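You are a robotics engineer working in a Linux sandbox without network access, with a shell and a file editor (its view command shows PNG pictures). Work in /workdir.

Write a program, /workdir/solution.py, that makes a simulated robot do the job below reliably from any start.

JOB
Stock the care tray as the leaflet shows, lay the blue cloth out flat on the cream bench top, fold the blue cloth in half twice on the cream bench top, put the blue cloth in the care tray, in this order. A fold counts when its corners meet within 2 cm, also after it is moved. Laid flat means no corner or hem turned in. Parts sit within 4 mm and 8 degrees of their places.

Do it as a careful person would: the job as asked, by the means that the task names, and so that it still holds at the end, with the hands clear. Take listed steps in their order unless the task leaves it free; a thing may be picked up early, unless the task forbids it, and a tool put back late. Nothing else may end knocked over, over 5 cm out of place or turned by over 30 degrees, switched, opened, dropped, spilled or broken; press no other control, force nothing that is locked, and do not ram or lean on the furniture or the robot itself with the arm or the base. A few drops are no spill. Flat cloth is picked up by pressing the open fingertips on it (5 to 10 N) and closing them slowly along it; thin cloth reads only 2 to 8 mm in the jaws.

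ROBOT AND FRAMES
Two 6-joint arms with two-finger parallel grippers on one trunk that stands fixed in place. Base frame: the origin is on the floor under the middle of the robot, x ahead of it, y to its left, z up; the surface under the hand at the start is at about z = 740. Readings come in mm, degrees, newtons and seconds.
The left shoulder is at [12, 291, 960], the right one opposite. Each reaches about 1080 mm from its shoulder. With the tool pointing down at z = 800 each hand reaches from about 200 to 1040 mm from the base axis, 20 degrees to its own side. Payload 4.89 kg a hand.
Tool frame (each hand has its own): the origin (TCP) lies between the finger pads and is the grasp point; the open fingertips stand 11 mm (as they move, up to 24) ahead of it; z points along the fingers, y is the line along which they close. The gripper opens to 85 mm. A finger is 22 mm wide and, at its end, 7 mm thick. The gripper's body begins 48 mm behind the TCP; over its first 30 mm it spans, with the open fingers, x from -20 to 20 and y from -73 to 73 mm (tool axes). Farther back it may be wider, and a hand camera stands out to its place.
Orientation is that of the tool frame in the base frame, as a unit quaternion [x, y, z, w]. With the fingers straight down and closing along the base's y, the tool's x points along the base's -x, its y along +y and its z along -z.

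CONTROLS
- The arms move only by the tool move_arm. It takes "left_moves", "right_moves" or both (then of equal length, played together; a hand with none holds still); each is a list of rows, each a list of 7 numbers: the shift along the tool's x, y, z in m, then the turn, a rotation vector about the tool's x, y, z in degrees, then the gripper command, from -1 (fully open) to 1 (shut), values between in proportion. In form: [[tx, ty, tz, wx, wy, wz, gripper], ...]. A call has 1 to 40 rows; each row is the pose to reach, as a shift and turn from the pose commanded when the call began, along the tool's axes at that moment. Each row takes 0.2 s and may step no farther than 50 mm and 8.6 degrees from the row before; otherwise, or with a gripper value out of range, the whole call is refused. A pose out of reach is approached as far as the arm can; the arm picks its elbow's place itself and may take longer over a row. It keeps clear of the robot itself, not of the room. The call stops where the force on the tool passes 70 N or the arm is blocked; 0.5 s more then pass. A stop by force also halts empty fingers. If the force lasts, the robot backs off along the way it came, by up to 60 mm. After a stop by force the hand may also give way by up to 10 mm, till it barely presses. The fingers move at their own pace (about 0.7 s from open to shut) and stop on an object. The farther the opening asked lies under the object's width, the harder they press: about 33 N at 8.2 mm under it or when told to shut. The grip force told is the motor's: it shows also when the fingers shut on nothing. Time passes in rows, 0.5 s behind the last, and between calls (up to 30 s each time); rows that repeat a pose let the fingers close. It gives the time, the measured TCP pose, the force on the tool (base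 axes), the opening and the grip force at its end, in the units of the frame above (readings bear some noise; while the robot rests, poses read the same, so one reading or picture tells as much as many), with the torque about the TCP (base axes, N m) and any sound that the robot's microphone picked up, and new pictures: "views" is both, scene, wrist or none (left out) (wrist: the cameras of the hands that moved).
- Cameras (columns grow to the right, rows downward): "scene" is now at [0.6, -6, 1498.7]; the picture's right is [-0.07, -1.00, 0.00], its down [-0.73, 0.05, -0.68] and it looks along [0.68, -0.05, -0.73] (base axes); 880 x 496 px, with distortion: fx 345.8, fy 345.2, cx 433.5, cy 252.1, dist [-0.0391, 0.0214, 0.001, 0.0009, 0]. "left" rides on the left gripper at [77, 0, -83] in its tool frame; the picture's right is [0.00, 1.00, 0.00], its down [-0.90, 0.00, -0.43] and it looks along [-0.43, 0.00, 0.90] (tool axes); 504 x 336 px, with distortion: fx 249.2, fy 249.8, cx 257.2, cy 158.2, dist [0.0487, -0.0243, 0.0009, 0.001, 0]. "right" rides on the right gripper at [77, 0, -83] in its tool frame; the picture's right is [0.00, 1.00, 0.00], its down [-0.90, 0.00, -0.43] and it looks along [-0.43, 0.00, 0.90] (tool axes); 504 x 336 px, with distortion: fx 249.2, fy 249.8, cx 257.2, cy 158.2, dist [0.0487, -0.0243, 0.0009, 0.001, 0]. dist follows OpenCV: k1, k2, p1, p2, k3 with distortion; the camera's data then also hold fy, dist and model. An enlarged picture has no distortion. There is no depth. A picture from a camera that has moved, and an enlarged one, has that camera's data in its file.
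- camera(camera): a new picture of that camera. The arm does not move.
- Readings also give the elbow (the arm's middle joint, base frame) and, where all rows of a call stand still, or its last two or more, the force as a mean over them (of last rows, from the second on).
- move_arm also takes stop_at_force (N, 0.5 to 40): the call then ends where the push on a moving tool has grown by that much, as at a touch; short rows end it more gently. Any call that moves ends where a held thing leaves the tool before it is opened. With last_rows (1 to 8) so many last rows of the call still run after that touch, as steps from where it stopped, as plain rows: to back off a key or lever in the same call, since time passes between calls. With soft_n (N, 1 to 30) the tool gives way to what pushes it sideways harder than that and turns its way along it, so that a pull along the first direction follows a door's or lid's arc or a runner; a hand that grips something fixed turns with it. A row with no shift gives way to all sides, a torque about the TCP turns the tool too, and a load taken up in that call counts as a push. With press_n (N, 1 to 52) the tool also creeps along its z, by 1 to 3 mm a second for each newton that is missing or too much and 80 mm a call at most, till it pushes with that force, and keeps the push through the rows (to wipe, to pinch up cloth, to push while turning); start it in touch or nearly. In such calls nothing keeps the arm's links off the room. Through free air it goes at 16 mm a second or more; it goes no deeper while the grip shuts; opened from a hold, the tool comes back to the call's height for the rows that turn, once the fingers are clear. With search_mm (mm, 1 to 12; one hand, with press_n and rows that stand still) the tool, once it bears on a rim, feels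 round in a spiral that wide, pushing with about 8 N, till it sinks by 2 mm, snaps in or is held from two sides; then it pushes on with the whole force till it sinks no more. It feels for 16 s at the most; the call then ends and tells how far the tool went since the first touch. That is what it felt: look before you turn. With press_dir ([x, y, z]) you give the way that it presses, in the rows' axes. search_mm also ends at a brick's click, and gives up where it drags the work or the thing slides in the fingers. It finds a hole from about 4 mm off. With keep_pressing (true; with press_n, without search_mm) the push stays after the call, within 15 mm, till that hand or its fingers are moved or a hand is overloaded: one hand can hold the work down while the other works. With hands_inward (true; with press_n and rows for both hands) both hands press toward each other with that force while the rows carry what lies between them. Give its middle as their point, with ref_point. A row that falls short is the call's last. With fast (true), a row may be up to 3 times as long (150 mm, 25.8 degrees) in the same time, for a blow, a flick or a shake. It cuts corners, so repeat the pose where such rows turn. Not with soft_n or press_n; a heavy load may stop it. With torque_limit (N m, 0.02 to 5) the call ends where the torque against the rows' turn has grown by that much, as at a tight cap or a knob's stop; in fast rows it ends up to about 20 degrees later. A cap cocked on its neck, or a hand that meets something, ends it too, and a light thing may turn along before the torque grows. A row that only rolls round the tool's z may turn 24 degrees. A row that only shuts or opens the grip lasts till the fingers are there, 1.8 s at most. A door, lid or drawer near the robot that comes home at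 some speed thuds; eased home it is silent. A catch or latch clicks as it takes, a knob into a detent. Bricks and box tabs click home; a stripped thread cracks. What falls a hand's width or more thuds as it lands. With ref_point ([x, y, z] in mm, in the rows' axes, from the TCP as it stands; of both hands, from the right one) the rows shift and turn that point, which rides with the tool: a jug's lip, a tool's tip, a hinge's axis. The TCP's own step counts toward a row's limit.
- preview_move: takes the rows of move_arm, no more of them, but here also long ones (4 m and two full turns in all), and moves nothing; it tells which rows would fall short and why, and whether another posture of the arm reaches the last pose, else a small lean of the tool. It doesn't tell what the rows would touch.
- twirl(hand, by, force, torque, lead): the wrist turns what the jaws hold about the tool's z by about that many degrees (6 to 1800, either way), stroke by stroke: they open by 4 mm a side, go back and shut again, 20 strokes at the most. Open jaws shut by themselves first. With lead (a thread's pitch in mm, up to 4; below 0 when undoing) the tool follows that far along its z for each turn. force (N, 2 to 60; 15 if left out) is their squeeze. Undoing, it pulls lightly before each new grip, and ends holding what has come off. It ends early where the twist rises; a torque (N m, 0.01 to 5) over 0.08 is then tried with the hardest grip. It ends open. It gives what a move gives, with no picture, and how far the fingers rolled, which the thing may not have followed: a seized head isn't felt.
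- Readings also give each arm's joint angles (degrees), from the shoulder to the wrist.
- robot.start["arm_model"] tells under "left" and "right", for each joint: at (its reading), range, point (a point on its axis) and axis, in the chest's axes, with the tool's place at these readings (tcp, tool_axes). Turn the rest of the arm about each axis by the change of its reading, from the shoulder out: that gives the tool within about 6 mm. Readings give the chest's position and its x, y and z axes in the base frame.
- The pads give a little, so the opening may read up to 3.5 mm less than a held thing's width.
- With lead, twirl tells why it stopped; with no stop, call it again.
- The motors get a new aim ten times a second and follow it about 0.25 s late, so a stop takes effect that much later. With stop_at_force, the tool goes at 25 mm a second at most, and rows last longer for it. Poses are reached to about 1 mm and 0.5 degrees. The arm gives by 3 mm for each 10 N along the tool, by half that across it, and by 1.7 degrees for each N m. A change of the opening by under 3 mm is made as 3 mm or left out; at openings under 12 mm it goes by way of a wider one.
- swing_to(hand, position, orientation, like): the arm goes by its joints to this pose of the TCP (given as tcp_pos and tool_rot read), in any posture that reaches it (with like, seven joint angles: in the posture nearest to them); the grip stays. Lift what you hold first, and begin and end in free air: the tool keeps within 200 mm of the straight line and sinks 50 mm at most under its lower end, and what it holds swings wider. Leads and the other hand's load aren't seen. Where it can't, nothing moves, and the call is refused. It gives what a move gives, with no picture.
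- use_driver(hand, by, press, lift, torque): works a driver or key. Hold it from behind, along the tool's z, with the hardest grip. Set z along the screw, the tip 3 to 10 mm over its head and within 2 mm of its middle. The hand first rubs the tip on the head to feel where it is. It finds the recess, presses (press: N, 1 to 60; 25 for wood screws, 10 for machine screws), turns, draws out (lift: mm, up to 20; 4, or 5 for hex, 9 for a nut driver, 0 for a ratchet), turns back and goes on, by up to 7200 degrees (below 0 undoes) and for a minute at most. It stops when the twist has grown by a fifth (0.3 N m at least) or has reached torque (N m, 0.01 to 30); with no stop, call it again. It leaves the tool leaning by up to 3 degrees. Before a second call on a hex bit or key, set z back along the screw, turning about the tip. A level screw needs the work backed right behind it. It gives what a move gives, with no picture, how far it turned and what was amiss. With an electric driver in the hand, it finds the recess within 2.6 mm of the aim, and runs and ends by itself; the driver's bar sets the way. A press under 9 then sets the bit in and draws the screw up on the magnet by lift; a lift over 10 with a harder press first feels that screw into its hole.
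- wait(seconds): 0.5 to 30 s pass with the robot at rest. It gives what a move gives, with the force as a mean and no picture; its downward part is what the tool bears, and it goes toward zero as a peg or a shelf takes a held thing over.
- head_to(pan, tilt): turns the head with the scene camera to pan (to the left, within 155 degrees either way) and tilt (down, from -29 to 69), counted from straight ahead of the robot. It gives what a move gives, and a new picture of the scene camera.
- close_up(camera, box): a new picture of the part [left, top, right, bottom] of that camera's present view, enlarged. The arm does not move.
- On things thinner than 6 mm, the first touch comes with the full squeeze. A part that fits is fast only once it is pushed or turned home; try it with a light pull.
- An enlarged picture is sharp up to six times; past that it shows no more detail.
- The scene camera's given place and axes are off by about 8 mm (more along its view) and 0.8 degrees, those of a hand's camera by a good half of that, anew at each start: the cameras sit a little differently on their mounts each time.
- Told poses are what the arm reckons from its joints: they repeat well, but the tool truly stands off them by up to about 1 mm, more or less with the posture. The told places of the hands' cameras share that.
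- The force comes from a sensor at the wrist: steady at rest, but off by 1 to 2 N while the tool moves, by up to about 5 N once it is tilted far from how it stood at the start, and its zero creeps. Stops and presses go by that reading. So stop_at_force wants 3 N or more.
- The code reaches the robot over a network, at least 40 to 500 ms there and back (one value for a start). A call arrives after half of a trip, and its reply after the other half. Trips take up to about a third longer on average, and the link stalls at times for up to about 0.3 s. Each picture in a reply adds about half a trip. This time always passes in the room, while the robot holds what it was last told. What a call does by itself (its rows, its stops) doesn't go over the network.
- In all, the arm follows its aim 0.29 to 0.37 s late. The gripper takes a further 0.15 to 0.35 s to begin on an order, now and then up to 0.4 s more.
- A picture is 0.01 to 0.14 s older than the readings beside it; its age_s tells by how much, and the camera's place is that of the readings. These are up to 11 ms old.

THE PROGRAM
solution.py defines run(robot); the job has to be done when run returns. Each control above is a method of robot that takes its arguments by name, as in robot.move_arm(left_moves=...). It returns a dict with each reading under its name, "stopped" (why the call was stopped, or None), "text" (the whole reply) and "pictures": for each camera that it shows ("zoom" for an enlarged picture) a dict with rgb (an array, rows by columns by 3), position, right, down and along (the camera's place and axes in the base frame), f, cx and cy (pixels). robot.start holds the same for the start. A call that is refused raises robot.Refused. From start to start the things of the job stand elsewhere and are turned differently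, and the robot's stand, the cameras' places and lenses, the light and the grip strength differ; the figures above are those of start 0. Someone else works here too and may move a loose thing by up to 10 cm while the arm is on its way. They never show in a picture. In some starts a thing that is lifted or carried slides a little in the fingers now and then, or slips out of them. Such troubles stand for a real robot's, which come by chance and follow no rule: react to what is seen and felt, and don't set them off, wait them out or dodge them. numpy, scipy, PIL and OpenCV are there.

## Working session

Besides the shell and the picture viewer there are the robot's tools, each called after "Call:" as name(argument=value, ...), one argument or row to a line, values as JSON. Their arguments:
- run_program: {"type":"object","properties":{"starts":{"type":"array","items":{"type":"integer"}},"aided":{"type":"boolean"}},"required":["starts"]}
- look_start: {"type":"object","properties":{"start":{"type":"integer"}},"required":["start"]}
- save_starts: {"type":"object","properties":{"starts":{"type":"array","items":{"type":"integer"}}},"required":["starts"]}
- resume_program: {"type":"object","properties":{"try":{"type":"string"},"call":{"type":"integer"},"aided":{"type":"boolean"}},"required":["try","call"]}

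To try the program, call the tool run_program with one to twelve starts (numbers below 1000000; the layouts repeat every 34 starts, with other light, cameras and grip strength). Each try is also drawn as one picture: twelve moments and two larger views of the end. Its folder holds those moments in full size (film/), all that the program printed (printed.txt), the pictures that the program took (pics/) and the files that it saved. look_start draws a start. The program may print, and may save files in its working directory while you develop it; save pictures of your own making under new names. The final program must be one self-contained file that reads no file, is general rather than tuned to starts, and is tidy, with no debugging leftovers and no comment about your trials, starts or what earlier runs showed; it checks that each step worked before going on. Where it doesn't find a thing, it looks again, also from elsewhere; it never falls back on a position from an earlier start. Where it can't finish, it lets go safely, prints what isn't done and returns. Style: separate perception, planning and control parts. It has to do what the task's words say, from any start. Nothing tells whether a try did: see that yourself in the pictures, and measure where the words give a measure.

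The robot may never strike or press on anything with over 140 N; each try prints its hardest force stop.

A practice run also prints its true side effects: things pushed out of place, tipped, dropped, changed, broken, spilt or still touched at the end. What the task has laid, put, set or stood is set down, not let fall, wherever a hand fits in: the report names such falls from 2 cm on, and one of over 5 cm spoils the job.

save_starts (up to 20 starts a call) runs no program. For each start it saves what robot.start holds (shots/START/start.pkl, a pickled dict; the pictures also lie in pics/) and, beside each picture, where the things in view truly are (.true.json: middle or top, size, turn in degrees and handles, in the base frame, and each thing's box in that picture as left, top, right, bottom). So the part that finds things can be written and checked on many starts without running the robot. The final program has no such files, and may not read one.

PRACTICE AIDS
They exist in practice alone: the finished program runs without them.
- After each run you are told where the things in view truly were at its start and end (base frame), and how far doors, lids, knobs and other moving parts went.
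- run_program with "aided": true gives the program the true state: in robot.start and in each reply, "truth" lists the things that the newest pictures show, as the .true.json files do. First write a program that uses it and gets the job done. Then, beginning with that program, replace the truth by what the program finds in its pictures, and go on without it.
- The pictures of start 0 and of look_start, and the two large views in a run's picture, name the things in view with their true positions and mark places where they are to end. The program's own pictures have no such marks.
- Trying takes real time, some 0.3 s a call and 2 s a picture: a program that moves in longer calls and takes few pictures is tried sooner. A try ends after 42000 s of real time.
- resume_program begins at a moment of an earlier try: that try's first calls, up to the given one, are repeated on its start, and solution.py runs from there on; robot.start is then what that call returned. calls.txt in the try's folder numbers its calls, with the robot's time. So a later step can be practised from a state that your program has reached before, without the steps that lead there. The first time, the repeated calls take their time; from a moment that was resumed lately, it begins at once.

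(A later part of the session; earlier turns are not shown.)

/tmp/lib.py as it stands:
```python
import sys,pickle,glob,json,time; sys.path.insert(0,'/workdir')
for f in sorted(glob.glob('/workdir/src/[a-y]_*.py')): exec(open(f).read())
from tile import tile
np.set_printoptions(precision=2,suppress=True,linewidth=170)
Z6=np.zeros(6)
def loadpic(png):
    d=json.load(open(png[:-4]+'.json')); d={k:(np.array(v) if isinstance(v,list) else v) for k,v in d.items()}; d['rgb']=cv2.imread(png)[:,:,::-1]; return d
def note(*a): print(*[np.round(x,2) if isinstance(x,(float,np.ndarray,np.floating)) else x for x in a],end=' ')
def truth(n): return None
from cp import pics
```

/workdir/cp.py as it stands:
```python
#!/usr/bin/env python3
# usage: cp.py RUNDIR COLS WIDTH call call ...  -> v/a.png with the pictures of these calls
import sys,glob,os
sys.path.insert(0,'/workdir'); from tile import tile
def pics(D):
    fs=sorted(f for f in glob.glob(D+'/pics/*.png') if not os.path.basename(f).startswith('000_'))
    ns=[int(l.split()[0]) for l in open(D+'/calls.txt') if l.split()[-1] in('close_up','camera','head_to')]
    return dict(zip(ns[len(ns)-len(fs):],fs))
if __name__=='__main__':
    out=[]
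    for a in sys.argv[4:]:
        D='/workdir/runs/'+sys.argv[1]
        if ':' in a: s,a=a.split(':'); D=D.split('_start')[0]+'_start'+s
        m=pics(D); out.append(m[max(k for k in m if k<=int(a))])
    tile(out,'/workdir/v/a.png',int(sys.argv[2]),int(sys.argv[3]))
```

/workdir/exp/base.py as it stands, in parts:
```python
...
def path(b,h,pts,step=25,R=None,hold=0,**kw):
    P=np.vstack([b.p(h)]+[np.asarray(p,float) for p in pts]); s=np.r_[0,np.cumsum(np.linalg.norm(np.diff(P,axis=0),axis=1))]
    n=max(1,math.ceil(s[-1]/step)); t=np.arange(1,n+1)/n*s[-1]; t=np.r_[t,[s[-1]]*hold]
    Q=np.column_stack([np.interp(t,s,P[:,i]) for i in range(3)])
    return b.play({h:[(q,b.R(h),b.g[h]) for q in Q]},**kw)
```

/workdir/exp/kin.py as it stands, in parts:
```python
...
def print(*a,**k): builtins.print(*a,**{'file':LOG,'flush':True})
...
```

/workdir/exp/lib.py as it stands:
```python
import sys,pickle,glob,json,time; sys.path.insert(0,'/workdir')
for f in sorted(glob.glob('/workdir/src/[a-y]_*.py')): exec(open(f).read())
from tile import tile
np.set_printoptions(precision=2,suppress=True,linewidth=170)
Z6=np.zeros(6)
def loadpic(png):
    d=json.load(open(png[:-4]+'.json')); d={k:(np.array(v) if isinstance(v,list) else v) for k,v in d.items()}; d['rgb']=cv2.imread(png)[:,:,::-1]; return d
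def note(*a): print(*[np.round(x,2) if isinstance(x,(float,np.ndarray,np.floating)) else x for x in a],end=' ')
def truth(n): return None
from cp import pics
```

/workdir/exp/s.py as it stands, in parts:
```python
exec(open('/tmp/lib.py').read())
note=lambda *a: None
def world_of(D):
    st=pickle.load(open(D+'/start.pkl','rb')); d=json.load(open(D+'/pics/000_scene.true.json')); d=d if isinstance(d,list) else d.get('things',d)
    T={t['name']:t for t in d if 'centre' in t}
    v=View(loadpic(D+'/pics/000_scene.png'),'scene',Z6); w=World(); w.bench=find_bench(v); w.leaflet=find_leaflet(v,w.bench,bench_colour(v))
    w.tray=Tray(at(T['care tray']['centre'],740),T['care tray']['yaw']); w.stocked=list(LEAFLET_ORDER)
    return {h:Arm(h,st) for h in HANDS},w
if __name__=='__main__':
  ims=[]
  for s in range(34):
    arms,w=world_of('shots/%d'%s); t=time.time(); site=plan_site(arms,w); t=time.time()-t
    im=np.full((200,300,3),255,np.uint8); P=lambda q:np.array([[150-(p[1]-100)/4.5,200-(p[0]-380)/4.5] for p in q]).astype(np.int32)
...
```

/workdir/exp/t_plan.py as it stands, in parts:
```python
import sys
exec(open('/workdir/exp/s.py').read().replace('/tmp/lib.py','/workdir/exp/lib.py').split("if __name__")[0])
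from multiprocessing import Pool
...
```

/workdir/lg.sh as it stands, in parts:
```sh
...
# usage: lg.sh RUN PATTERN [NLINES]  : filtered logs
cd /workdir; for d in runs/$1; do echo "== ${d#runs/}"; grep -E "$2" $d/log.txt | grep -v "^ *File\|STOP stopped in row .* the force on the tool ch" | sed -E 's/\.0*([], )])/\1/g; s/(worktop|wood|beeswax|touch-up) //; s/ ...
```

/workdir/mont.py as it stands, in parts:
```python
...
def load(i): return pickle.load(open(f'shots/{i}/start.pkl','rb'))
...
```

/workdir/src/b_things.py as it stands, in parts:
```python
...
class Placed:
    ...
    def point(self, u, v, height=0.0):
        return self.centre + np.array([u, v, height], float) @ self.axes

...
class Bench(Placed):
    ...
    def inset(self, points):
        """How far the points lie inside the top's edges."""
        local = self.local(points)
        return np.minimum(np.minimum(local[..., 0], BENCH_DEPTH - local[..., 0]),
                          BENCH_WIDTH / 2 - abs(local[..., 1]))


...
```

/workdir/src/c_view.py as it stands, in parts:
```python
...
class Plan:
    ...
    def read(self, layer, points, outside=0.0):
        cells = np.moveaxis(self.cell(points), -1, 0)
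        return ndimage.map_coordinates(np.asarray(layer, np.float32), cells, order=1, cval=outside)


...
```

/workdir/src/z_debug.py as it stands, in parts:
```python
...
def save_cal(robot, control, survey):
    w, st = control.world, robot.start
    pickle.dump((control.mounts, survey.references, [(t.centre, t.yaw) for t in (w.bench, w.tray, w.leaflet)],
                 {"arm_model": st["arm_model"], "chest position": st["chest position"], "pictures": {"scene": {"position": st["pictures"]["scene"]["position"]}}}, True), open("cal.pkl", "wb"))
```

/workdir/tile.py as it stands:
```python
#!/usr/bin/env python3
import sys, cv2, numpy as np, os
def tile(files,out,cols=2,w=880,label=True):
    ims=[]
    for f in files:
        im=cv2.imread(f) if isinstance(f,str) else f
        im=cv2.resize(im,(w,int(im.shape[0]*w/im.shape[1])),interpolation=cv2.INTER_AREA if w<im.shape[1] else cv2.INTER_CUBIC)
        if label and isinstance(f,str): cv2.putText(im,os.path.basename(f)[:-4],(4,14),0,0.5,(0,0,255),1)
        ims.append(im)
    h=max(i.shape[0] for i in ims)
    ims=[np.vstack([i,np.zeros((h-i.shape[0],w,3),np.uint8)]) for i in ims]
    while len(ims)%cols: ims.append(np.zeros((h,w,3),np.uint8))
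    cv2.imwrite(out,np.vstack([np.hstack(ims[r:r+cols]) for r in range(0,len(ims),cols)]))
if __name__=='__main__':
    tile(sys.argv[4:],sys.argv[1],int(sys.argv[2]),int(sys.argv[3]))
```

View /workdir/v/a.png

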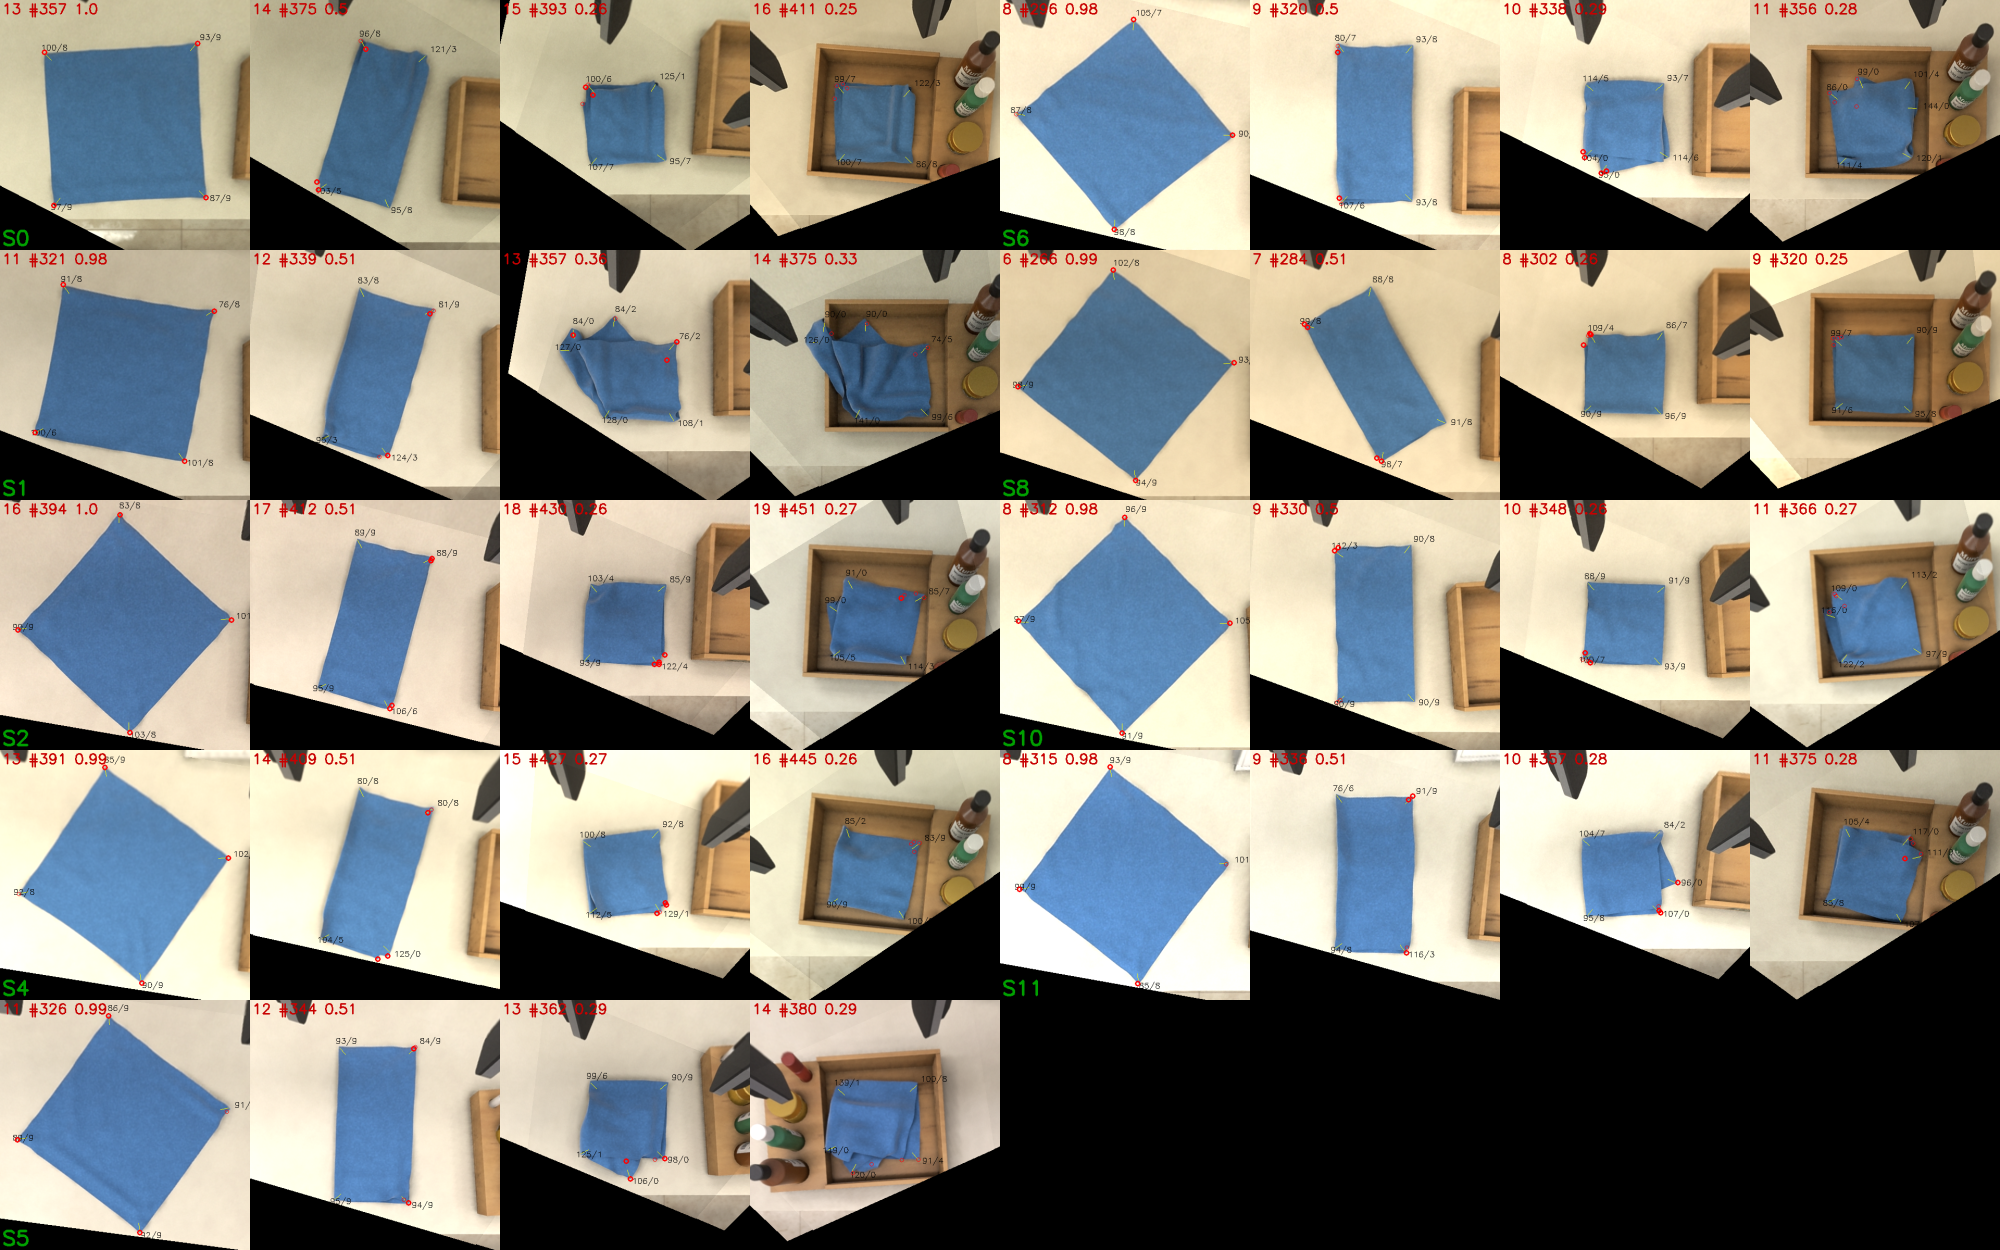

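```bash
cd /workdir && for s in 0 1 2 4 5 6 8 10 11; do echo S$s; sed -n '/FLAT/,$p' runs/046_start$s/log.txt | grep -E "pinched|drawn|hang" | sed -E 's/^ *[0-9]+ #[0-9]+ //; s/\.0*([], )])/\1/g; s/drawn .* du/du/; s/PIC [0-9]+ //; s/(left|right|pinched) //g' | paste - - - ; done; python3 - <<'P'
import sys,re; sys.path.insert(0,'/workdir')
from cp import pics; from tile import tile
out=[]
for k in (1,2):
  for s in (0,1,2,4,5,6,8,10,11):
    D='runs/046_start%d'%s; m=pics(D); c=[int(x) for x in re.findall(r'PIC (\d+) hang',open(D+'/log.txt').read())][k]; 
    import cv2; im=cv2.imread(m[c]); w=im.shape[1]; out.append(im[:,w//2-240:w//2+240])
tile(out,'v/a.png',9,220,label=False)
P
```

```text
S0
((4.40 3.20) (4.40 3.40)) ((2 33 0) (2 33.1 0))	du [36,-18,-15,13]	hang [[14,143,-143],[13,150,-156],[6,-148,-158],[1,-137,-160]]
((3.60 10.7) (4.40 8.40)) ((3.60 10.6 0) (2.80 3.30 8))	du [-18,-16,18,21]	hang [[2,63,-146],[6,73,-160],[-7,81,-159],[-9,84,-137]]
((10 33) (4.80 7.80)) ((10 32.6 14) (4.40 5.60 0))	du [-19,-21,-20,-15]	hang [[9,46,-135],[5,69,-144],[-3,88,-141],[-8,76,-128]]
S1
((2.40 8.10) (6.40 3.20)) ((2 8 0) (2 20.7 0))	du [-16,-15,18,17]	hang [[12,151,-158],[6,-140,-151],[-6,-145,-150],[8,144,-159]]
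((3.20 9.10) (11.2 20.5)) ((2 6.20 0) (11.2 20 8))	du [-21,18,17,-19]	hang [[8,-61,-160],[4,-52,-144],[-47,130,-166],[27,81,-164]]
((7.60 20.3) (12 17.2)) ((2.40 20.7 8) (10.8 18.8 0))	du [-21,-14,-5,-21]	hang [[19,-72,-128],[4,-42,-129],[29,126,-173],[39,65,-174]]
S2
((4.80 3.70) (4.80 4.30)) ((2 32.1 0) (2 31.3 0))	du [16,18,-16,-18]	hang [[6,-150,-154],[-6,143,-158],[13,148,-158],[8,-143,-156]]
((2.40 4.80) (3.20 31.8)) ((2.40 3.90 0) (3.20 32.1 8))	du [21,-15,-16,19]	hang [[-17,-73,-158],[-0,-73,-160],[13,-77,-156],[-18,-76,-152]]
((2 31.8) (3.20 31.7)) ((2 31.8 0) (3.20 32.3 14))	du [19,18,19,20]	hang [[-18,-63,-142],[-9,-79,-142],[-4,-92,-130],[-14,-54,-139]]
S4
((4.40 3.50) (1.90 34.6)) ((1.90 34.8 0) (1.90 34.9 0))	du [-14,-15,18,19]	hang [[5,150,-158],[-7,-142,-153],[-21,-148,-155],[-8,145,-158]]
((3.70 7.70) (3.70 8.40)) ((2.20 4.60 0) (3.70 7.70 8))	du [-29,25,20,-17]	hang [[9,-82,-147],[-13,-78,-138],[-13,-58,-159],[-1,-63,-158]]
((2.20 35.2) (3 34.8)) ((2.20 34.4 0) (3 34.8 14))	du [13,16,12,12]	hang [[1,-86,-144],[-11,-74,-136],[-16,-62,-158],[-7,-66,-157]]
S5
((1.90 32.4) (2.40 7.30)) ((1.90 32.1 0) (2.40 6.50 0))	du [16,18,-17,-17]	hang [[-12,-149,-158],[-1,146,-156],[14,150,-158],[13,-144,-146]]
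((4.10 8) (2.70 9.70)) ((3.50 7.60 0) (2.40 7.30 8))	du [17,-16,-18,16]	hang [[18,-15,-173],[33,-4,-173],[24,-73,-156],[-26,-59,-152]]
((4.90 33) (1.90 32.8)) ((3.50 32.7 0) (1.90 32.4 14))	du [18,10,10,13]	hang [[1,59,-182],[19,26,-177],[2,-68,-158],[-37,-21,-149]]
S6
((2.70 7.30) (4.50 2.80)) ((2.40 5.50 0) (2.10 32.5 0))	du [-16,16,18,-15]	hang [[-2,-150,-155],[-9,-140,-153],[-8,153,-156],[6,140,-158]]
((9.60 31.5) (2.70 32.9)) ((9.60 31.3 0) (2.70 33.4 8))	du [20,21,-20,-19]	hang [[1,47,-175],[-21,70,-138],[16,75,-152],[9,40,-174]]
((2.70 33) (3.30 32.6)) ((2.70 33.1 0) (2.40 32.9 14))	du [17,23,19,16]	hang [[-18,36,-173],[-26,70,-122],[6,84,-138],[16,22,-150]]
S8
((2 23.3) (2 23.8)) ((2 22.9 0) (2 24 0))	du [17,-15,-17,16]	hang [[0,149,-154],[11,140,-154],[-8,-150,-156],[-7,-141,-158]]
((6.40 7.20) (2.80 23.6)) ((2.80 24 0) (2.40 23.6 8))	du [-20,-11,22,25]	hang [[12,74,-151],[-2,66,-157],[-8,75,-160],[-17,85,-138]]
((4 24.2) (4 23.2)) ((3.20 24.1 8) (2.80 23.8 0))	du [-21,-19,-19,-16]	hang [[10,81,-132],[3,74,-138],[2,89,-142],[1,83,-137]]
S10
((4.40 3.80) (3.10 3.20)) ((2.10 31.9 0) (2.10 32.5 0))	du [17,16,-16,-18]	hang [[-18,-146,-157],[2,142,-156],[5,148,-154],[-14,-134,-154]]
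((3.60 7.40) (3.60 11)) ((2.70 4.60 0) (3.10 9.90 8))	du [19,-30,-20,19]	hang [[-10,77,-156],[16,76,-146],[7,66,-165],[-13,64,-157]]
((3.10 32.1) (3.10 31.8)) ((3.10 32 0) (2.70 31.4 14))	du [31,14,14,19]	hang [[14,107,-112],[4,77,-142],[1,77,-154],[-14,75,-145]]
S11
((2.10 44.1) (2.10 43.7)) ((2.10 44.1 0) (2.10 43.9 0))	du [17,18,-15,-16]	hang [[4,-148,-155],[-3,144,-155],[8,150,-157],[18,-140,-149]]
((2.30 8.30) (6.30 22.2)) ((2.30 8.20 0) (2.70 43.7 8))	du [23,-15,-37,29]	hang [[0,-69,-154],[12,-64,-156],[-3,-96,-109],[-17,-67,-140]]
((2.70 43.7) (2.70 44.2)) ((2.70 44.1 0) (2.70 43.4 8))	du [14,13,13,20]	hang [[-17,-75,-149],[-9,-70,-153],[-6,-85,-120],[-35,-67,-128]]
```

View /workdir/v/a.png

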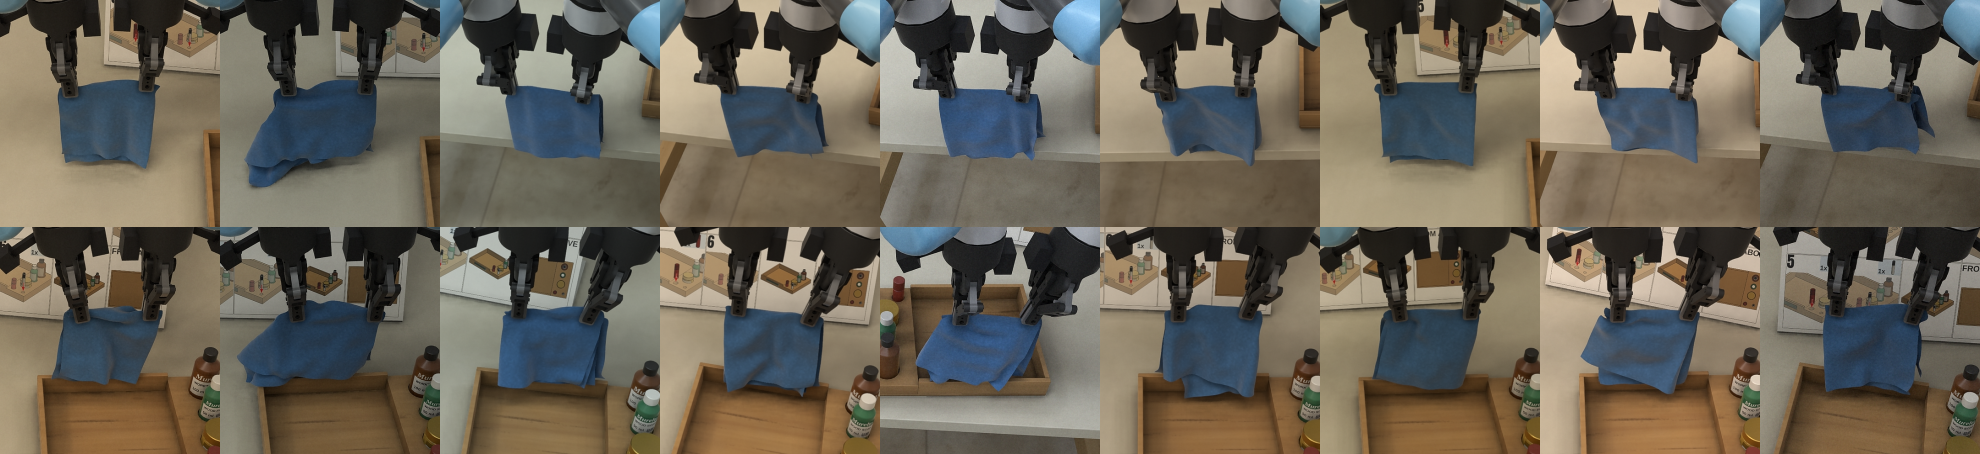

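```bash
cd /workdir && python3 - <<'P'
exec(open('/workdir/exp/s.py').read().replace('/tmp/lib.py','/workdir/exp/lib.py').split("if __name__")[0])
st=pickle.load(open('shots/0/start.pkl','rb'))
for k,v in st['arm_model']['left'].items(): print(k,np.array(v).round(1).tolist())
print(np.array(st['arm_model']['right']['range']).tolist())
out=[]
for s in range(34):
    arms,w=world_of('shots/%d'%s); C=np.array([w.tray.point(u,v) for u in(-155,155) for v in(-112,112)])
    out.append('%d: e%.0f y%.0f..%.0f f%.0f'%(s,w.bench.centre[0],C[:,1].min(),C[:,1].max(),w.bench.inset(C).min()))
print('; '.join(out))
P
grep -n FLAT runs/046_start*/log.txt | cut -c1-60 | xargs; tail -3 runs/046_start8/calls.txt
```

```text
at [20.5, 12.9, 0.0, 90.6, 103.6, 90.0, 20.5]
range [[-170.0, 170.0], [-95.0, 112.0], [0.0, 0.0], [2.0, 164.0], [-66.0, 273.0], [-170.0, 170.0], [-175.0, 175.0]]
point [[60.0, 420.0, 0.0], [11.6, 290.8, 0.0], [11.6, 290.8, 0.0], [146.3, 380.2, 414.3], [503.2, 246.5, 322.6], [458.7, 127.6, 322.6], [552.4, 92.6, 222.7]]
axis [[0.0, 0.0, -1.0], [0.4, 0.9, 0.0], [0.0, 0.0, 0.0], [0.4, 0.9, 0.0], [-0.4, -0.9, 0.0], [0.9, -0.4, 0.0], [-0.0, -0.0, 1.0]]
runs/046_start0/log.txt:95: 574 #357 FLAT runs/046_start1/log.txt:82: 477 #321 FLAT runs/046_start10/log.txt:89: 428 #312 FLAT runs/046_start11/log.txt:70: 526 #315 FLAT runs/046_start2/log.txt:105: 581 #394 FLAT runs/046_start4/log.txt:100: 552 #391 FLAT runs/046_start5/log.txt:84: 492 #326 FLAT runs/046_start6/log.txt:71: 468 #296 FLAT runs/046_start8/log.txt:65: 371 #266 FLAT
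319 476.7 s camera
320 476.9 s close_up
321 480.1 s move_armTraceback (most recent call last):
  File "<stdin>", line 3, in <module>
numpy._core._exceptions._UFuncOutputCastingError: Cannot cast ufunc 'multiply' output from dtype('float64') to dtype('bool') with casting rule 'same_kind'
```

View /workdir/runs/046_start8/film.png

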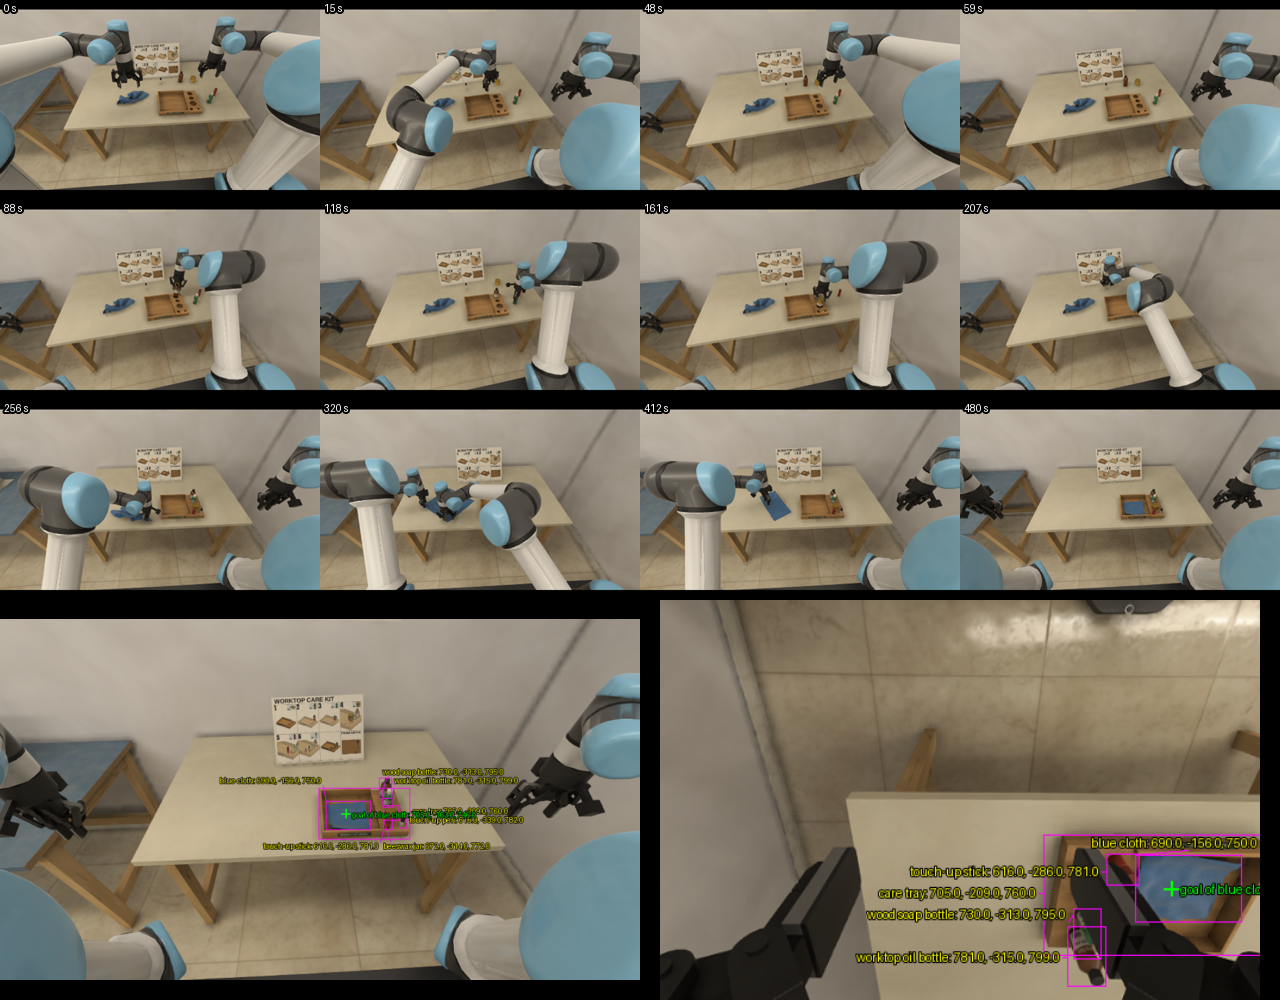

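```bash
cd /workdir && ls && wc -l src/*.py && cat mk.sh res.sh && cat src/a_geometry.py src/b_things.py
```

```text
cl.py
cp.py
exp
last.sh
lg.sh
mk.sh
mont.py
p.py
pics
res.sh
runs
sh.py
shots
solution.py
src
start0
tile.py
tp.sh
tr.sh
v
    92 src/a_geometry.py
   133 src/b_things.py
   125 src/c_view.py
   212 src/d_room.py
   180 src/e_items.py
   161 src/f_cloth.py
   205 src/g_arms.py
   109 src/h_grasps.py
   302 src/i_cloth_plans.py
   160 src/j_fold_plans.py
   124 src/m_control.py
   429 src/p_stock.py
   307 src/q_cloth.py
    95 src/z_debug.py
  2634 total
#!/bin/bash
cd /workdir; cat src/[a-x]_*.py src/z_debug.py exp/$1.py > solution.py; python3 -c "exec(open('solution.py').read().replace('open(\"log.txt\"','open(\"/dev/null\"'))" && date
#!/bin/bash
# usage: res.sh NAME RUNDIR... : build solution.py for resuming; calibrations of all given runs are embedded
cd /workdir; N=$1; shift
python3 - "$@" > exp/_pre.py <<'P'
import sys,pickle,base64
out=[]
for r in sys.argv[1:]:
    s=int(r.split('_start')[1]); cal=pickle.load(open('runs/%s/cal.pkl'%r,'rb'))
    if len(cal)>3: st=cal[3]
    else:
        st=pickle.load(open('shots/%d/start.pkl'%s,'rb')); st={'arm_model':st['arm_model'],'chest position':st['chest position'],'pictures':{'scene':{'position':st['pictures']['scene']['position']}}}
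    out.append((cal[:3],st,cal[4] if len(cal)>4 else False))
print('import base64\nPRE=pickle.loads(base64.b64decode(%r))'%base64.b64encode(pickle.dumps(out)))
print('''
class Proxy:
    def __init__(self, robot, start): self._r, self.start = robot, start
    def __getattr__(self, k): return getattr(self._r, k)
def resumed(robot):
    T = robot.head_to(pan=-5, tilt=48)["truth"]
    c = [t for t in T if t["name"] == "care tray" and "centre" in t][0]
    (mounts, refs, pl), st, stocked = min(PRE, key=lambda e: apart(e[0][2][1][0], c["centre"]) * 0.1 + abs(wrap(e[0][2][1][1] - c["yaw"])))
    world = World(); control = Control(Proxy(robot, {**robot.start, **st}), world); survey = Survey(control); _N[0] = 1
    control.mounts, survey.references = mounts, refs
    world.bench, world.tray, world.leaflet = Bench(*pl[0]), Tray(at(c["centre"], BENCH_Z), c["yaw"]), Leaflet(*pl[2])
    control.rest(); T = control.call("camera", camera="scene")["truth"]
    for k in LEAFLET_ORDER:
        t = truth(k.name)
        if stocked: world.stocked.append(k)
        elif t: world.items[k] = Item(k, at(t["centre"], BENCH_Z), UP)
    return control, survey
''')
P
cat exp/_pre.py exp/$N.py > exp/_all.py; ./mk.sh _all
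"""Stock the care tray, spread the cloth, fold it twice and lay it in the tray.

Parts: geometry, knowledge of the things, perception, planning, control, steps of the job.
Lengths are in mm and angles in degrees, in the robot's base frame.
"""
import itertools
import math
from collections import namedtuple

import cv2
import numpy as np
from scipy import ndimage
from scipy.spatial.transform import Rotation


# ======================================================================================
# Geometry
# ======================================================================================

UP = np.array([0.0, 0.0, 1.0])
HANDS = ("left", "right")
OTHER = {"left": "right", "right": "left"}
Pose = namedtuple("Pose", "p R")


class Trouble(Exception):
    """A step could not be done."""


def norm(v):
    return float(np.linalg.norm(v))


def unit(v):
    return np.asarray(v, float) / max(norm(v), 1e-9)


def at(p, z=0.0):
    """The point over p at height z."""
    return np.array([p[0], p[1], z], float)


def apart(p, q):
    """Distance as seen from above."""
    return math.hypot(p[0] - q[0], p[1] - q[1])


def heading(angle):
    return np.array([math.cos(math.radians(angle)), math.sin(math.radians(angle)), 0.0])


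def bearing(v):
    return math.degrees(math.atan2(v[1], v[0]))


def wrap(angle):
    return (angle + 180.0) % 360.0 - 180.0


def cross(a, b):
    return np.array([a[1] * b[2] - a[2] * b[1], a[2] * b[0] - a[0] * b[2], a[0] * b[1] - a[1] * b[0]])


def rotation(vector):
    """Matrix of a rotation vector given in degrees."""
    return cv2.Rodrigues(np.radians(np.asarray(vector, float)))[0]


def rotation_vector(R):
    return Rotation.from_matrix(R).as_rotvec(degrees=True)


def tool_axes(yaw, pitch=0.0):
    """Fingers down, the hand facing yaw with its camera behind; pitch swings the fingers toward yaw."""
    face, c, s = heading(yaw), math.cos(math.radians(pitch)), math.sin(math.radians(pitch))
    return np.column_stack([-c * face - s * UP, heading(yaw + 90), s * face - c * UP])


def leaned(R, toward, angle):
    """R with the fingers swung by angle toward a bearing."""
    return rotation(heading(toward - 90) * angle) @ R


def yaw_of(R):
    return bearing(R[:, 1]) - 90.0


def ring(centre, radius, count):
    """Points of a level circle and their outward directions."""
    angles = np.arange(count) * 2 * math.pi / count
    outward = np.column_stack([np.cos(angles), np.sin(angles), np.zeros(count)])
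    return centre + radius * outward, outward


# ======================================================================================
# The things of the job
# ======================================================================================

# bands: (from height, to height, radius at the lower end, at the upper end, colour);
# hole: its place in the tray; hold: height of the grasp; label: heights of the label's white field.
Kind = namedtuple("Kind", "name radius height bands hole hold label")

LEAFLET_ORDER = (
    Kind("worktop oil bottle", 20.0, 106.0,
         ((0, 77, 20, 20, "brown"), (77, 91, 20, 10, "brown"), (91, 106, 10.5, 10.5, "black")),
         (105.0, 78.0), 65.0, (30, 50)),
    Kind("wood soap bottle", 16.0, 98.0,
         ((0, 72, 16, 16, "green"), (72, 83, 16, 10, "green"), (83, 98, 10.5, 10.5, "white")),
         (105.0, 26.0), 58.0, (30, 51)),
    Kind("beeswax jar", 24.0, 52.0,
         ((0, 39, 23.5, 23.5, "gold"), (39, 52, 24, 24, "gold")), (105.0, -31.0), 51.0, (7, 23)),
    Kind("touch-up stick", 10.5, 70.0,
         ((0, 50, 10.5, 10.5, "red"), (50, 70, 10.5, 10.5, "red")), (79.0, -87.0), 60.0, None),
    Kind("touch-up pen", 7.0, 72.0,
         ((0, 52, 7, 7, "white"), (52, 72, 7, 7, "black")), (131.0, -87.0), 62.0, None),
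)

LABEL_SPAN = 153
BENCH_Z = 740.0
BENCH_WIDTH, BENCH_DEPTH = 1300.0, 800.0


class Placed:
    """Something that stands on the bench: u runs along its yaw, v to the left of that."""

    def __init__(self, centre, yaw):
        self.centre, self.yaw = np.array(centre, float), float(yaw)
        self.axes = np.array([heading(yaw), heading(yaw + 90), UP])

    def point(self, u, v, height=0.0):
        return self.centre + np.array([u, v, height], float) @ self.axes

    def local(self, points):
        return (np.asarray(points, float) - self.centre) @ self.axes.T

    def box_distance(self, points, low, high):
        """Distance from a box given in own axes; negative inside."""
        local = self.local(points)
        out = np.maximum(np.array(low) - local, local - np.array(high))
        return np.linalg.norm(np.maximum(out, 0), axis=-1) + np.minimum(out.max(-1), 0)


class Bench(Placed):
    """Placed by the middle of its front edge."""

    def inset(self, points):
        """How far the points lie inside the top's edges."""
        local = self.local(points)
        return np.minimum(np.minimum(local[..., 0], BENCH_DEPTH - local[..., 0]),
                          BENCH_WIDTH / 2 - abs(local[..., 1]))


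class Leaflet(Placed):
    """Placed by the middle of its foot; it leans back toward its yaw."""
    WIDTH, LENGTH, LEAN = 420.0, 297.0, 27.0
    # Its pictures: across, up the sheet, half width, half height, and how brown they are.
    PICTURES = ((153, 190, 36, 16, 1.0), (51, 190, 36, 16, 0.5), (-51, 190, 36, 16, 0.5), (-153, 195, 48, 35, 0.55),
                (153, 70, 48, 33, 0.5), (51, 72, 46, 30, 0.5), (-51, 70, 36, 16, 1.0), (-153, 64, 45, 33, 1.1))

    @classmethod
    def pattern(cls):
        """Points of the sheet and round it in own axes, and how brown each is."""
        across, up = np.mgrid[-250:251:12.5, -20:290:12.5].reshape(2, -1)
        brown = sum(shade * ((abs(across - v) <= width) & (abs(up - h) <= height))
                    for v, h, width, height, shade in cls.PICTURES)
        lean = math.radians(cls.LEAN)
        return np.column_stack([up * math.sin(lean), across, up * math.cos(lean)]), brown

    def distance(self, points):
        lean, local = math.radians(self.LEAN), self.local(points)
        before = local[..., 2] * math.sin(lean) - local[..., 0] * math.cos(lean)
        return np.maximum(before, self.box_distance(points, (0, -self.WIDTH / 2, -50), (200, self.WIDTH / 2, 275)))


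class Tray(Placed):
    """u runs from the open compartment to the block with the holes."""
    HALF = (155.0, 112.0)
    WALL, RIM, BLOCK_TOP, FLOOR = 8.0, 40.0, 30.0, 6.0
    BLOCK_FROM, PLAY = 55.0, 1.0

    def hole(self, kind, height=BLOCK_TOP):
        return self.point(*kind.hole, height)

    def compartment(self):
        return self.point((self.BLOCK_FROM - self.HALF[0] + self.WALL) / 2, 0, self.FLOOR)

    def footprint_distance(self, points):
        return self.box_distance(points, (-self.HALF[0], -self.HALF[1], -1e3), (*self.HALF, 1e3))

    def support(self, points):
        """Height over the bench of what lies under the points."""
        block = self.local(points)[..., 0] > self.BLOCK_FROM
        return np.where(self.footprint_distance(points) < 0, np.where(block, self.BLOCK_TOP, self.FLOOR), 0.0)

    def distance(self, points):
        (u, v), wall = self.HALF, self.WALL
        boxes = (((self.BLOCK_FROM, -v, -50), (u, v, self.BLOCK_TOP)), ((-u, -v, -50), (wall - u, v, self.RIM)),
                 ((-u, -v, -50), (self.BLOCK_FROM, wall - v, self.RIM)),
                 ((-u, v - wall, -50), (self.BLOCK_FROM, v, self.RIM)))
        return np.min([self.box_distance(points, *box) for box in boxes], 0)

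    @classmethod
    def outline(cls, empty):
        """Points on the top edges in own axes, their outward directions, and which are rims of holes."""
        points, outward, rims = [], [], []
        for kind in empty:
            rim = ring(np.array([*kind.hole, cls.BLOCK_TOP]), kind.radius + cls.PLAY, 32)
            points += list(rim[0])
            outward += list(rim[1])
            rims += [True] * 32
        (u, v), edges = cls.HALF, []
        for side in (-1, 1):
            for inset in (0, cls.WALL):
                edges.append(((25 - u, side * (v - inset), cls.RIM), (40, side * (v - inset), cls.RIM), (0, side, 0)))
            edges.append(((65, side * v, cls.BLOCK_TOP), (u - 10, side * v, cls.BLOCK_TOP), (0, side, 0)))
        edges += [((inset - u, 25 - v, cls.RIM), (inset - u, v - 25, cls.RIM), (-1, 0, 0)) for inset in (0, cls.WALL)]
        edges.append(((u, 10 - v, cls.BLOCK_TOP), (u, v - 10, cls.BLOCK_TOP), (1, 0, 0)))
        for first, last, direction in edges:
            points += list(np.linspace(first, last, 16))
            outward += [direction] * 16
            rims += [False] * 16
        return np.array(points), np.array(outward, float), np.array(rims)


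CLOTH_SIDE = 290.0
```

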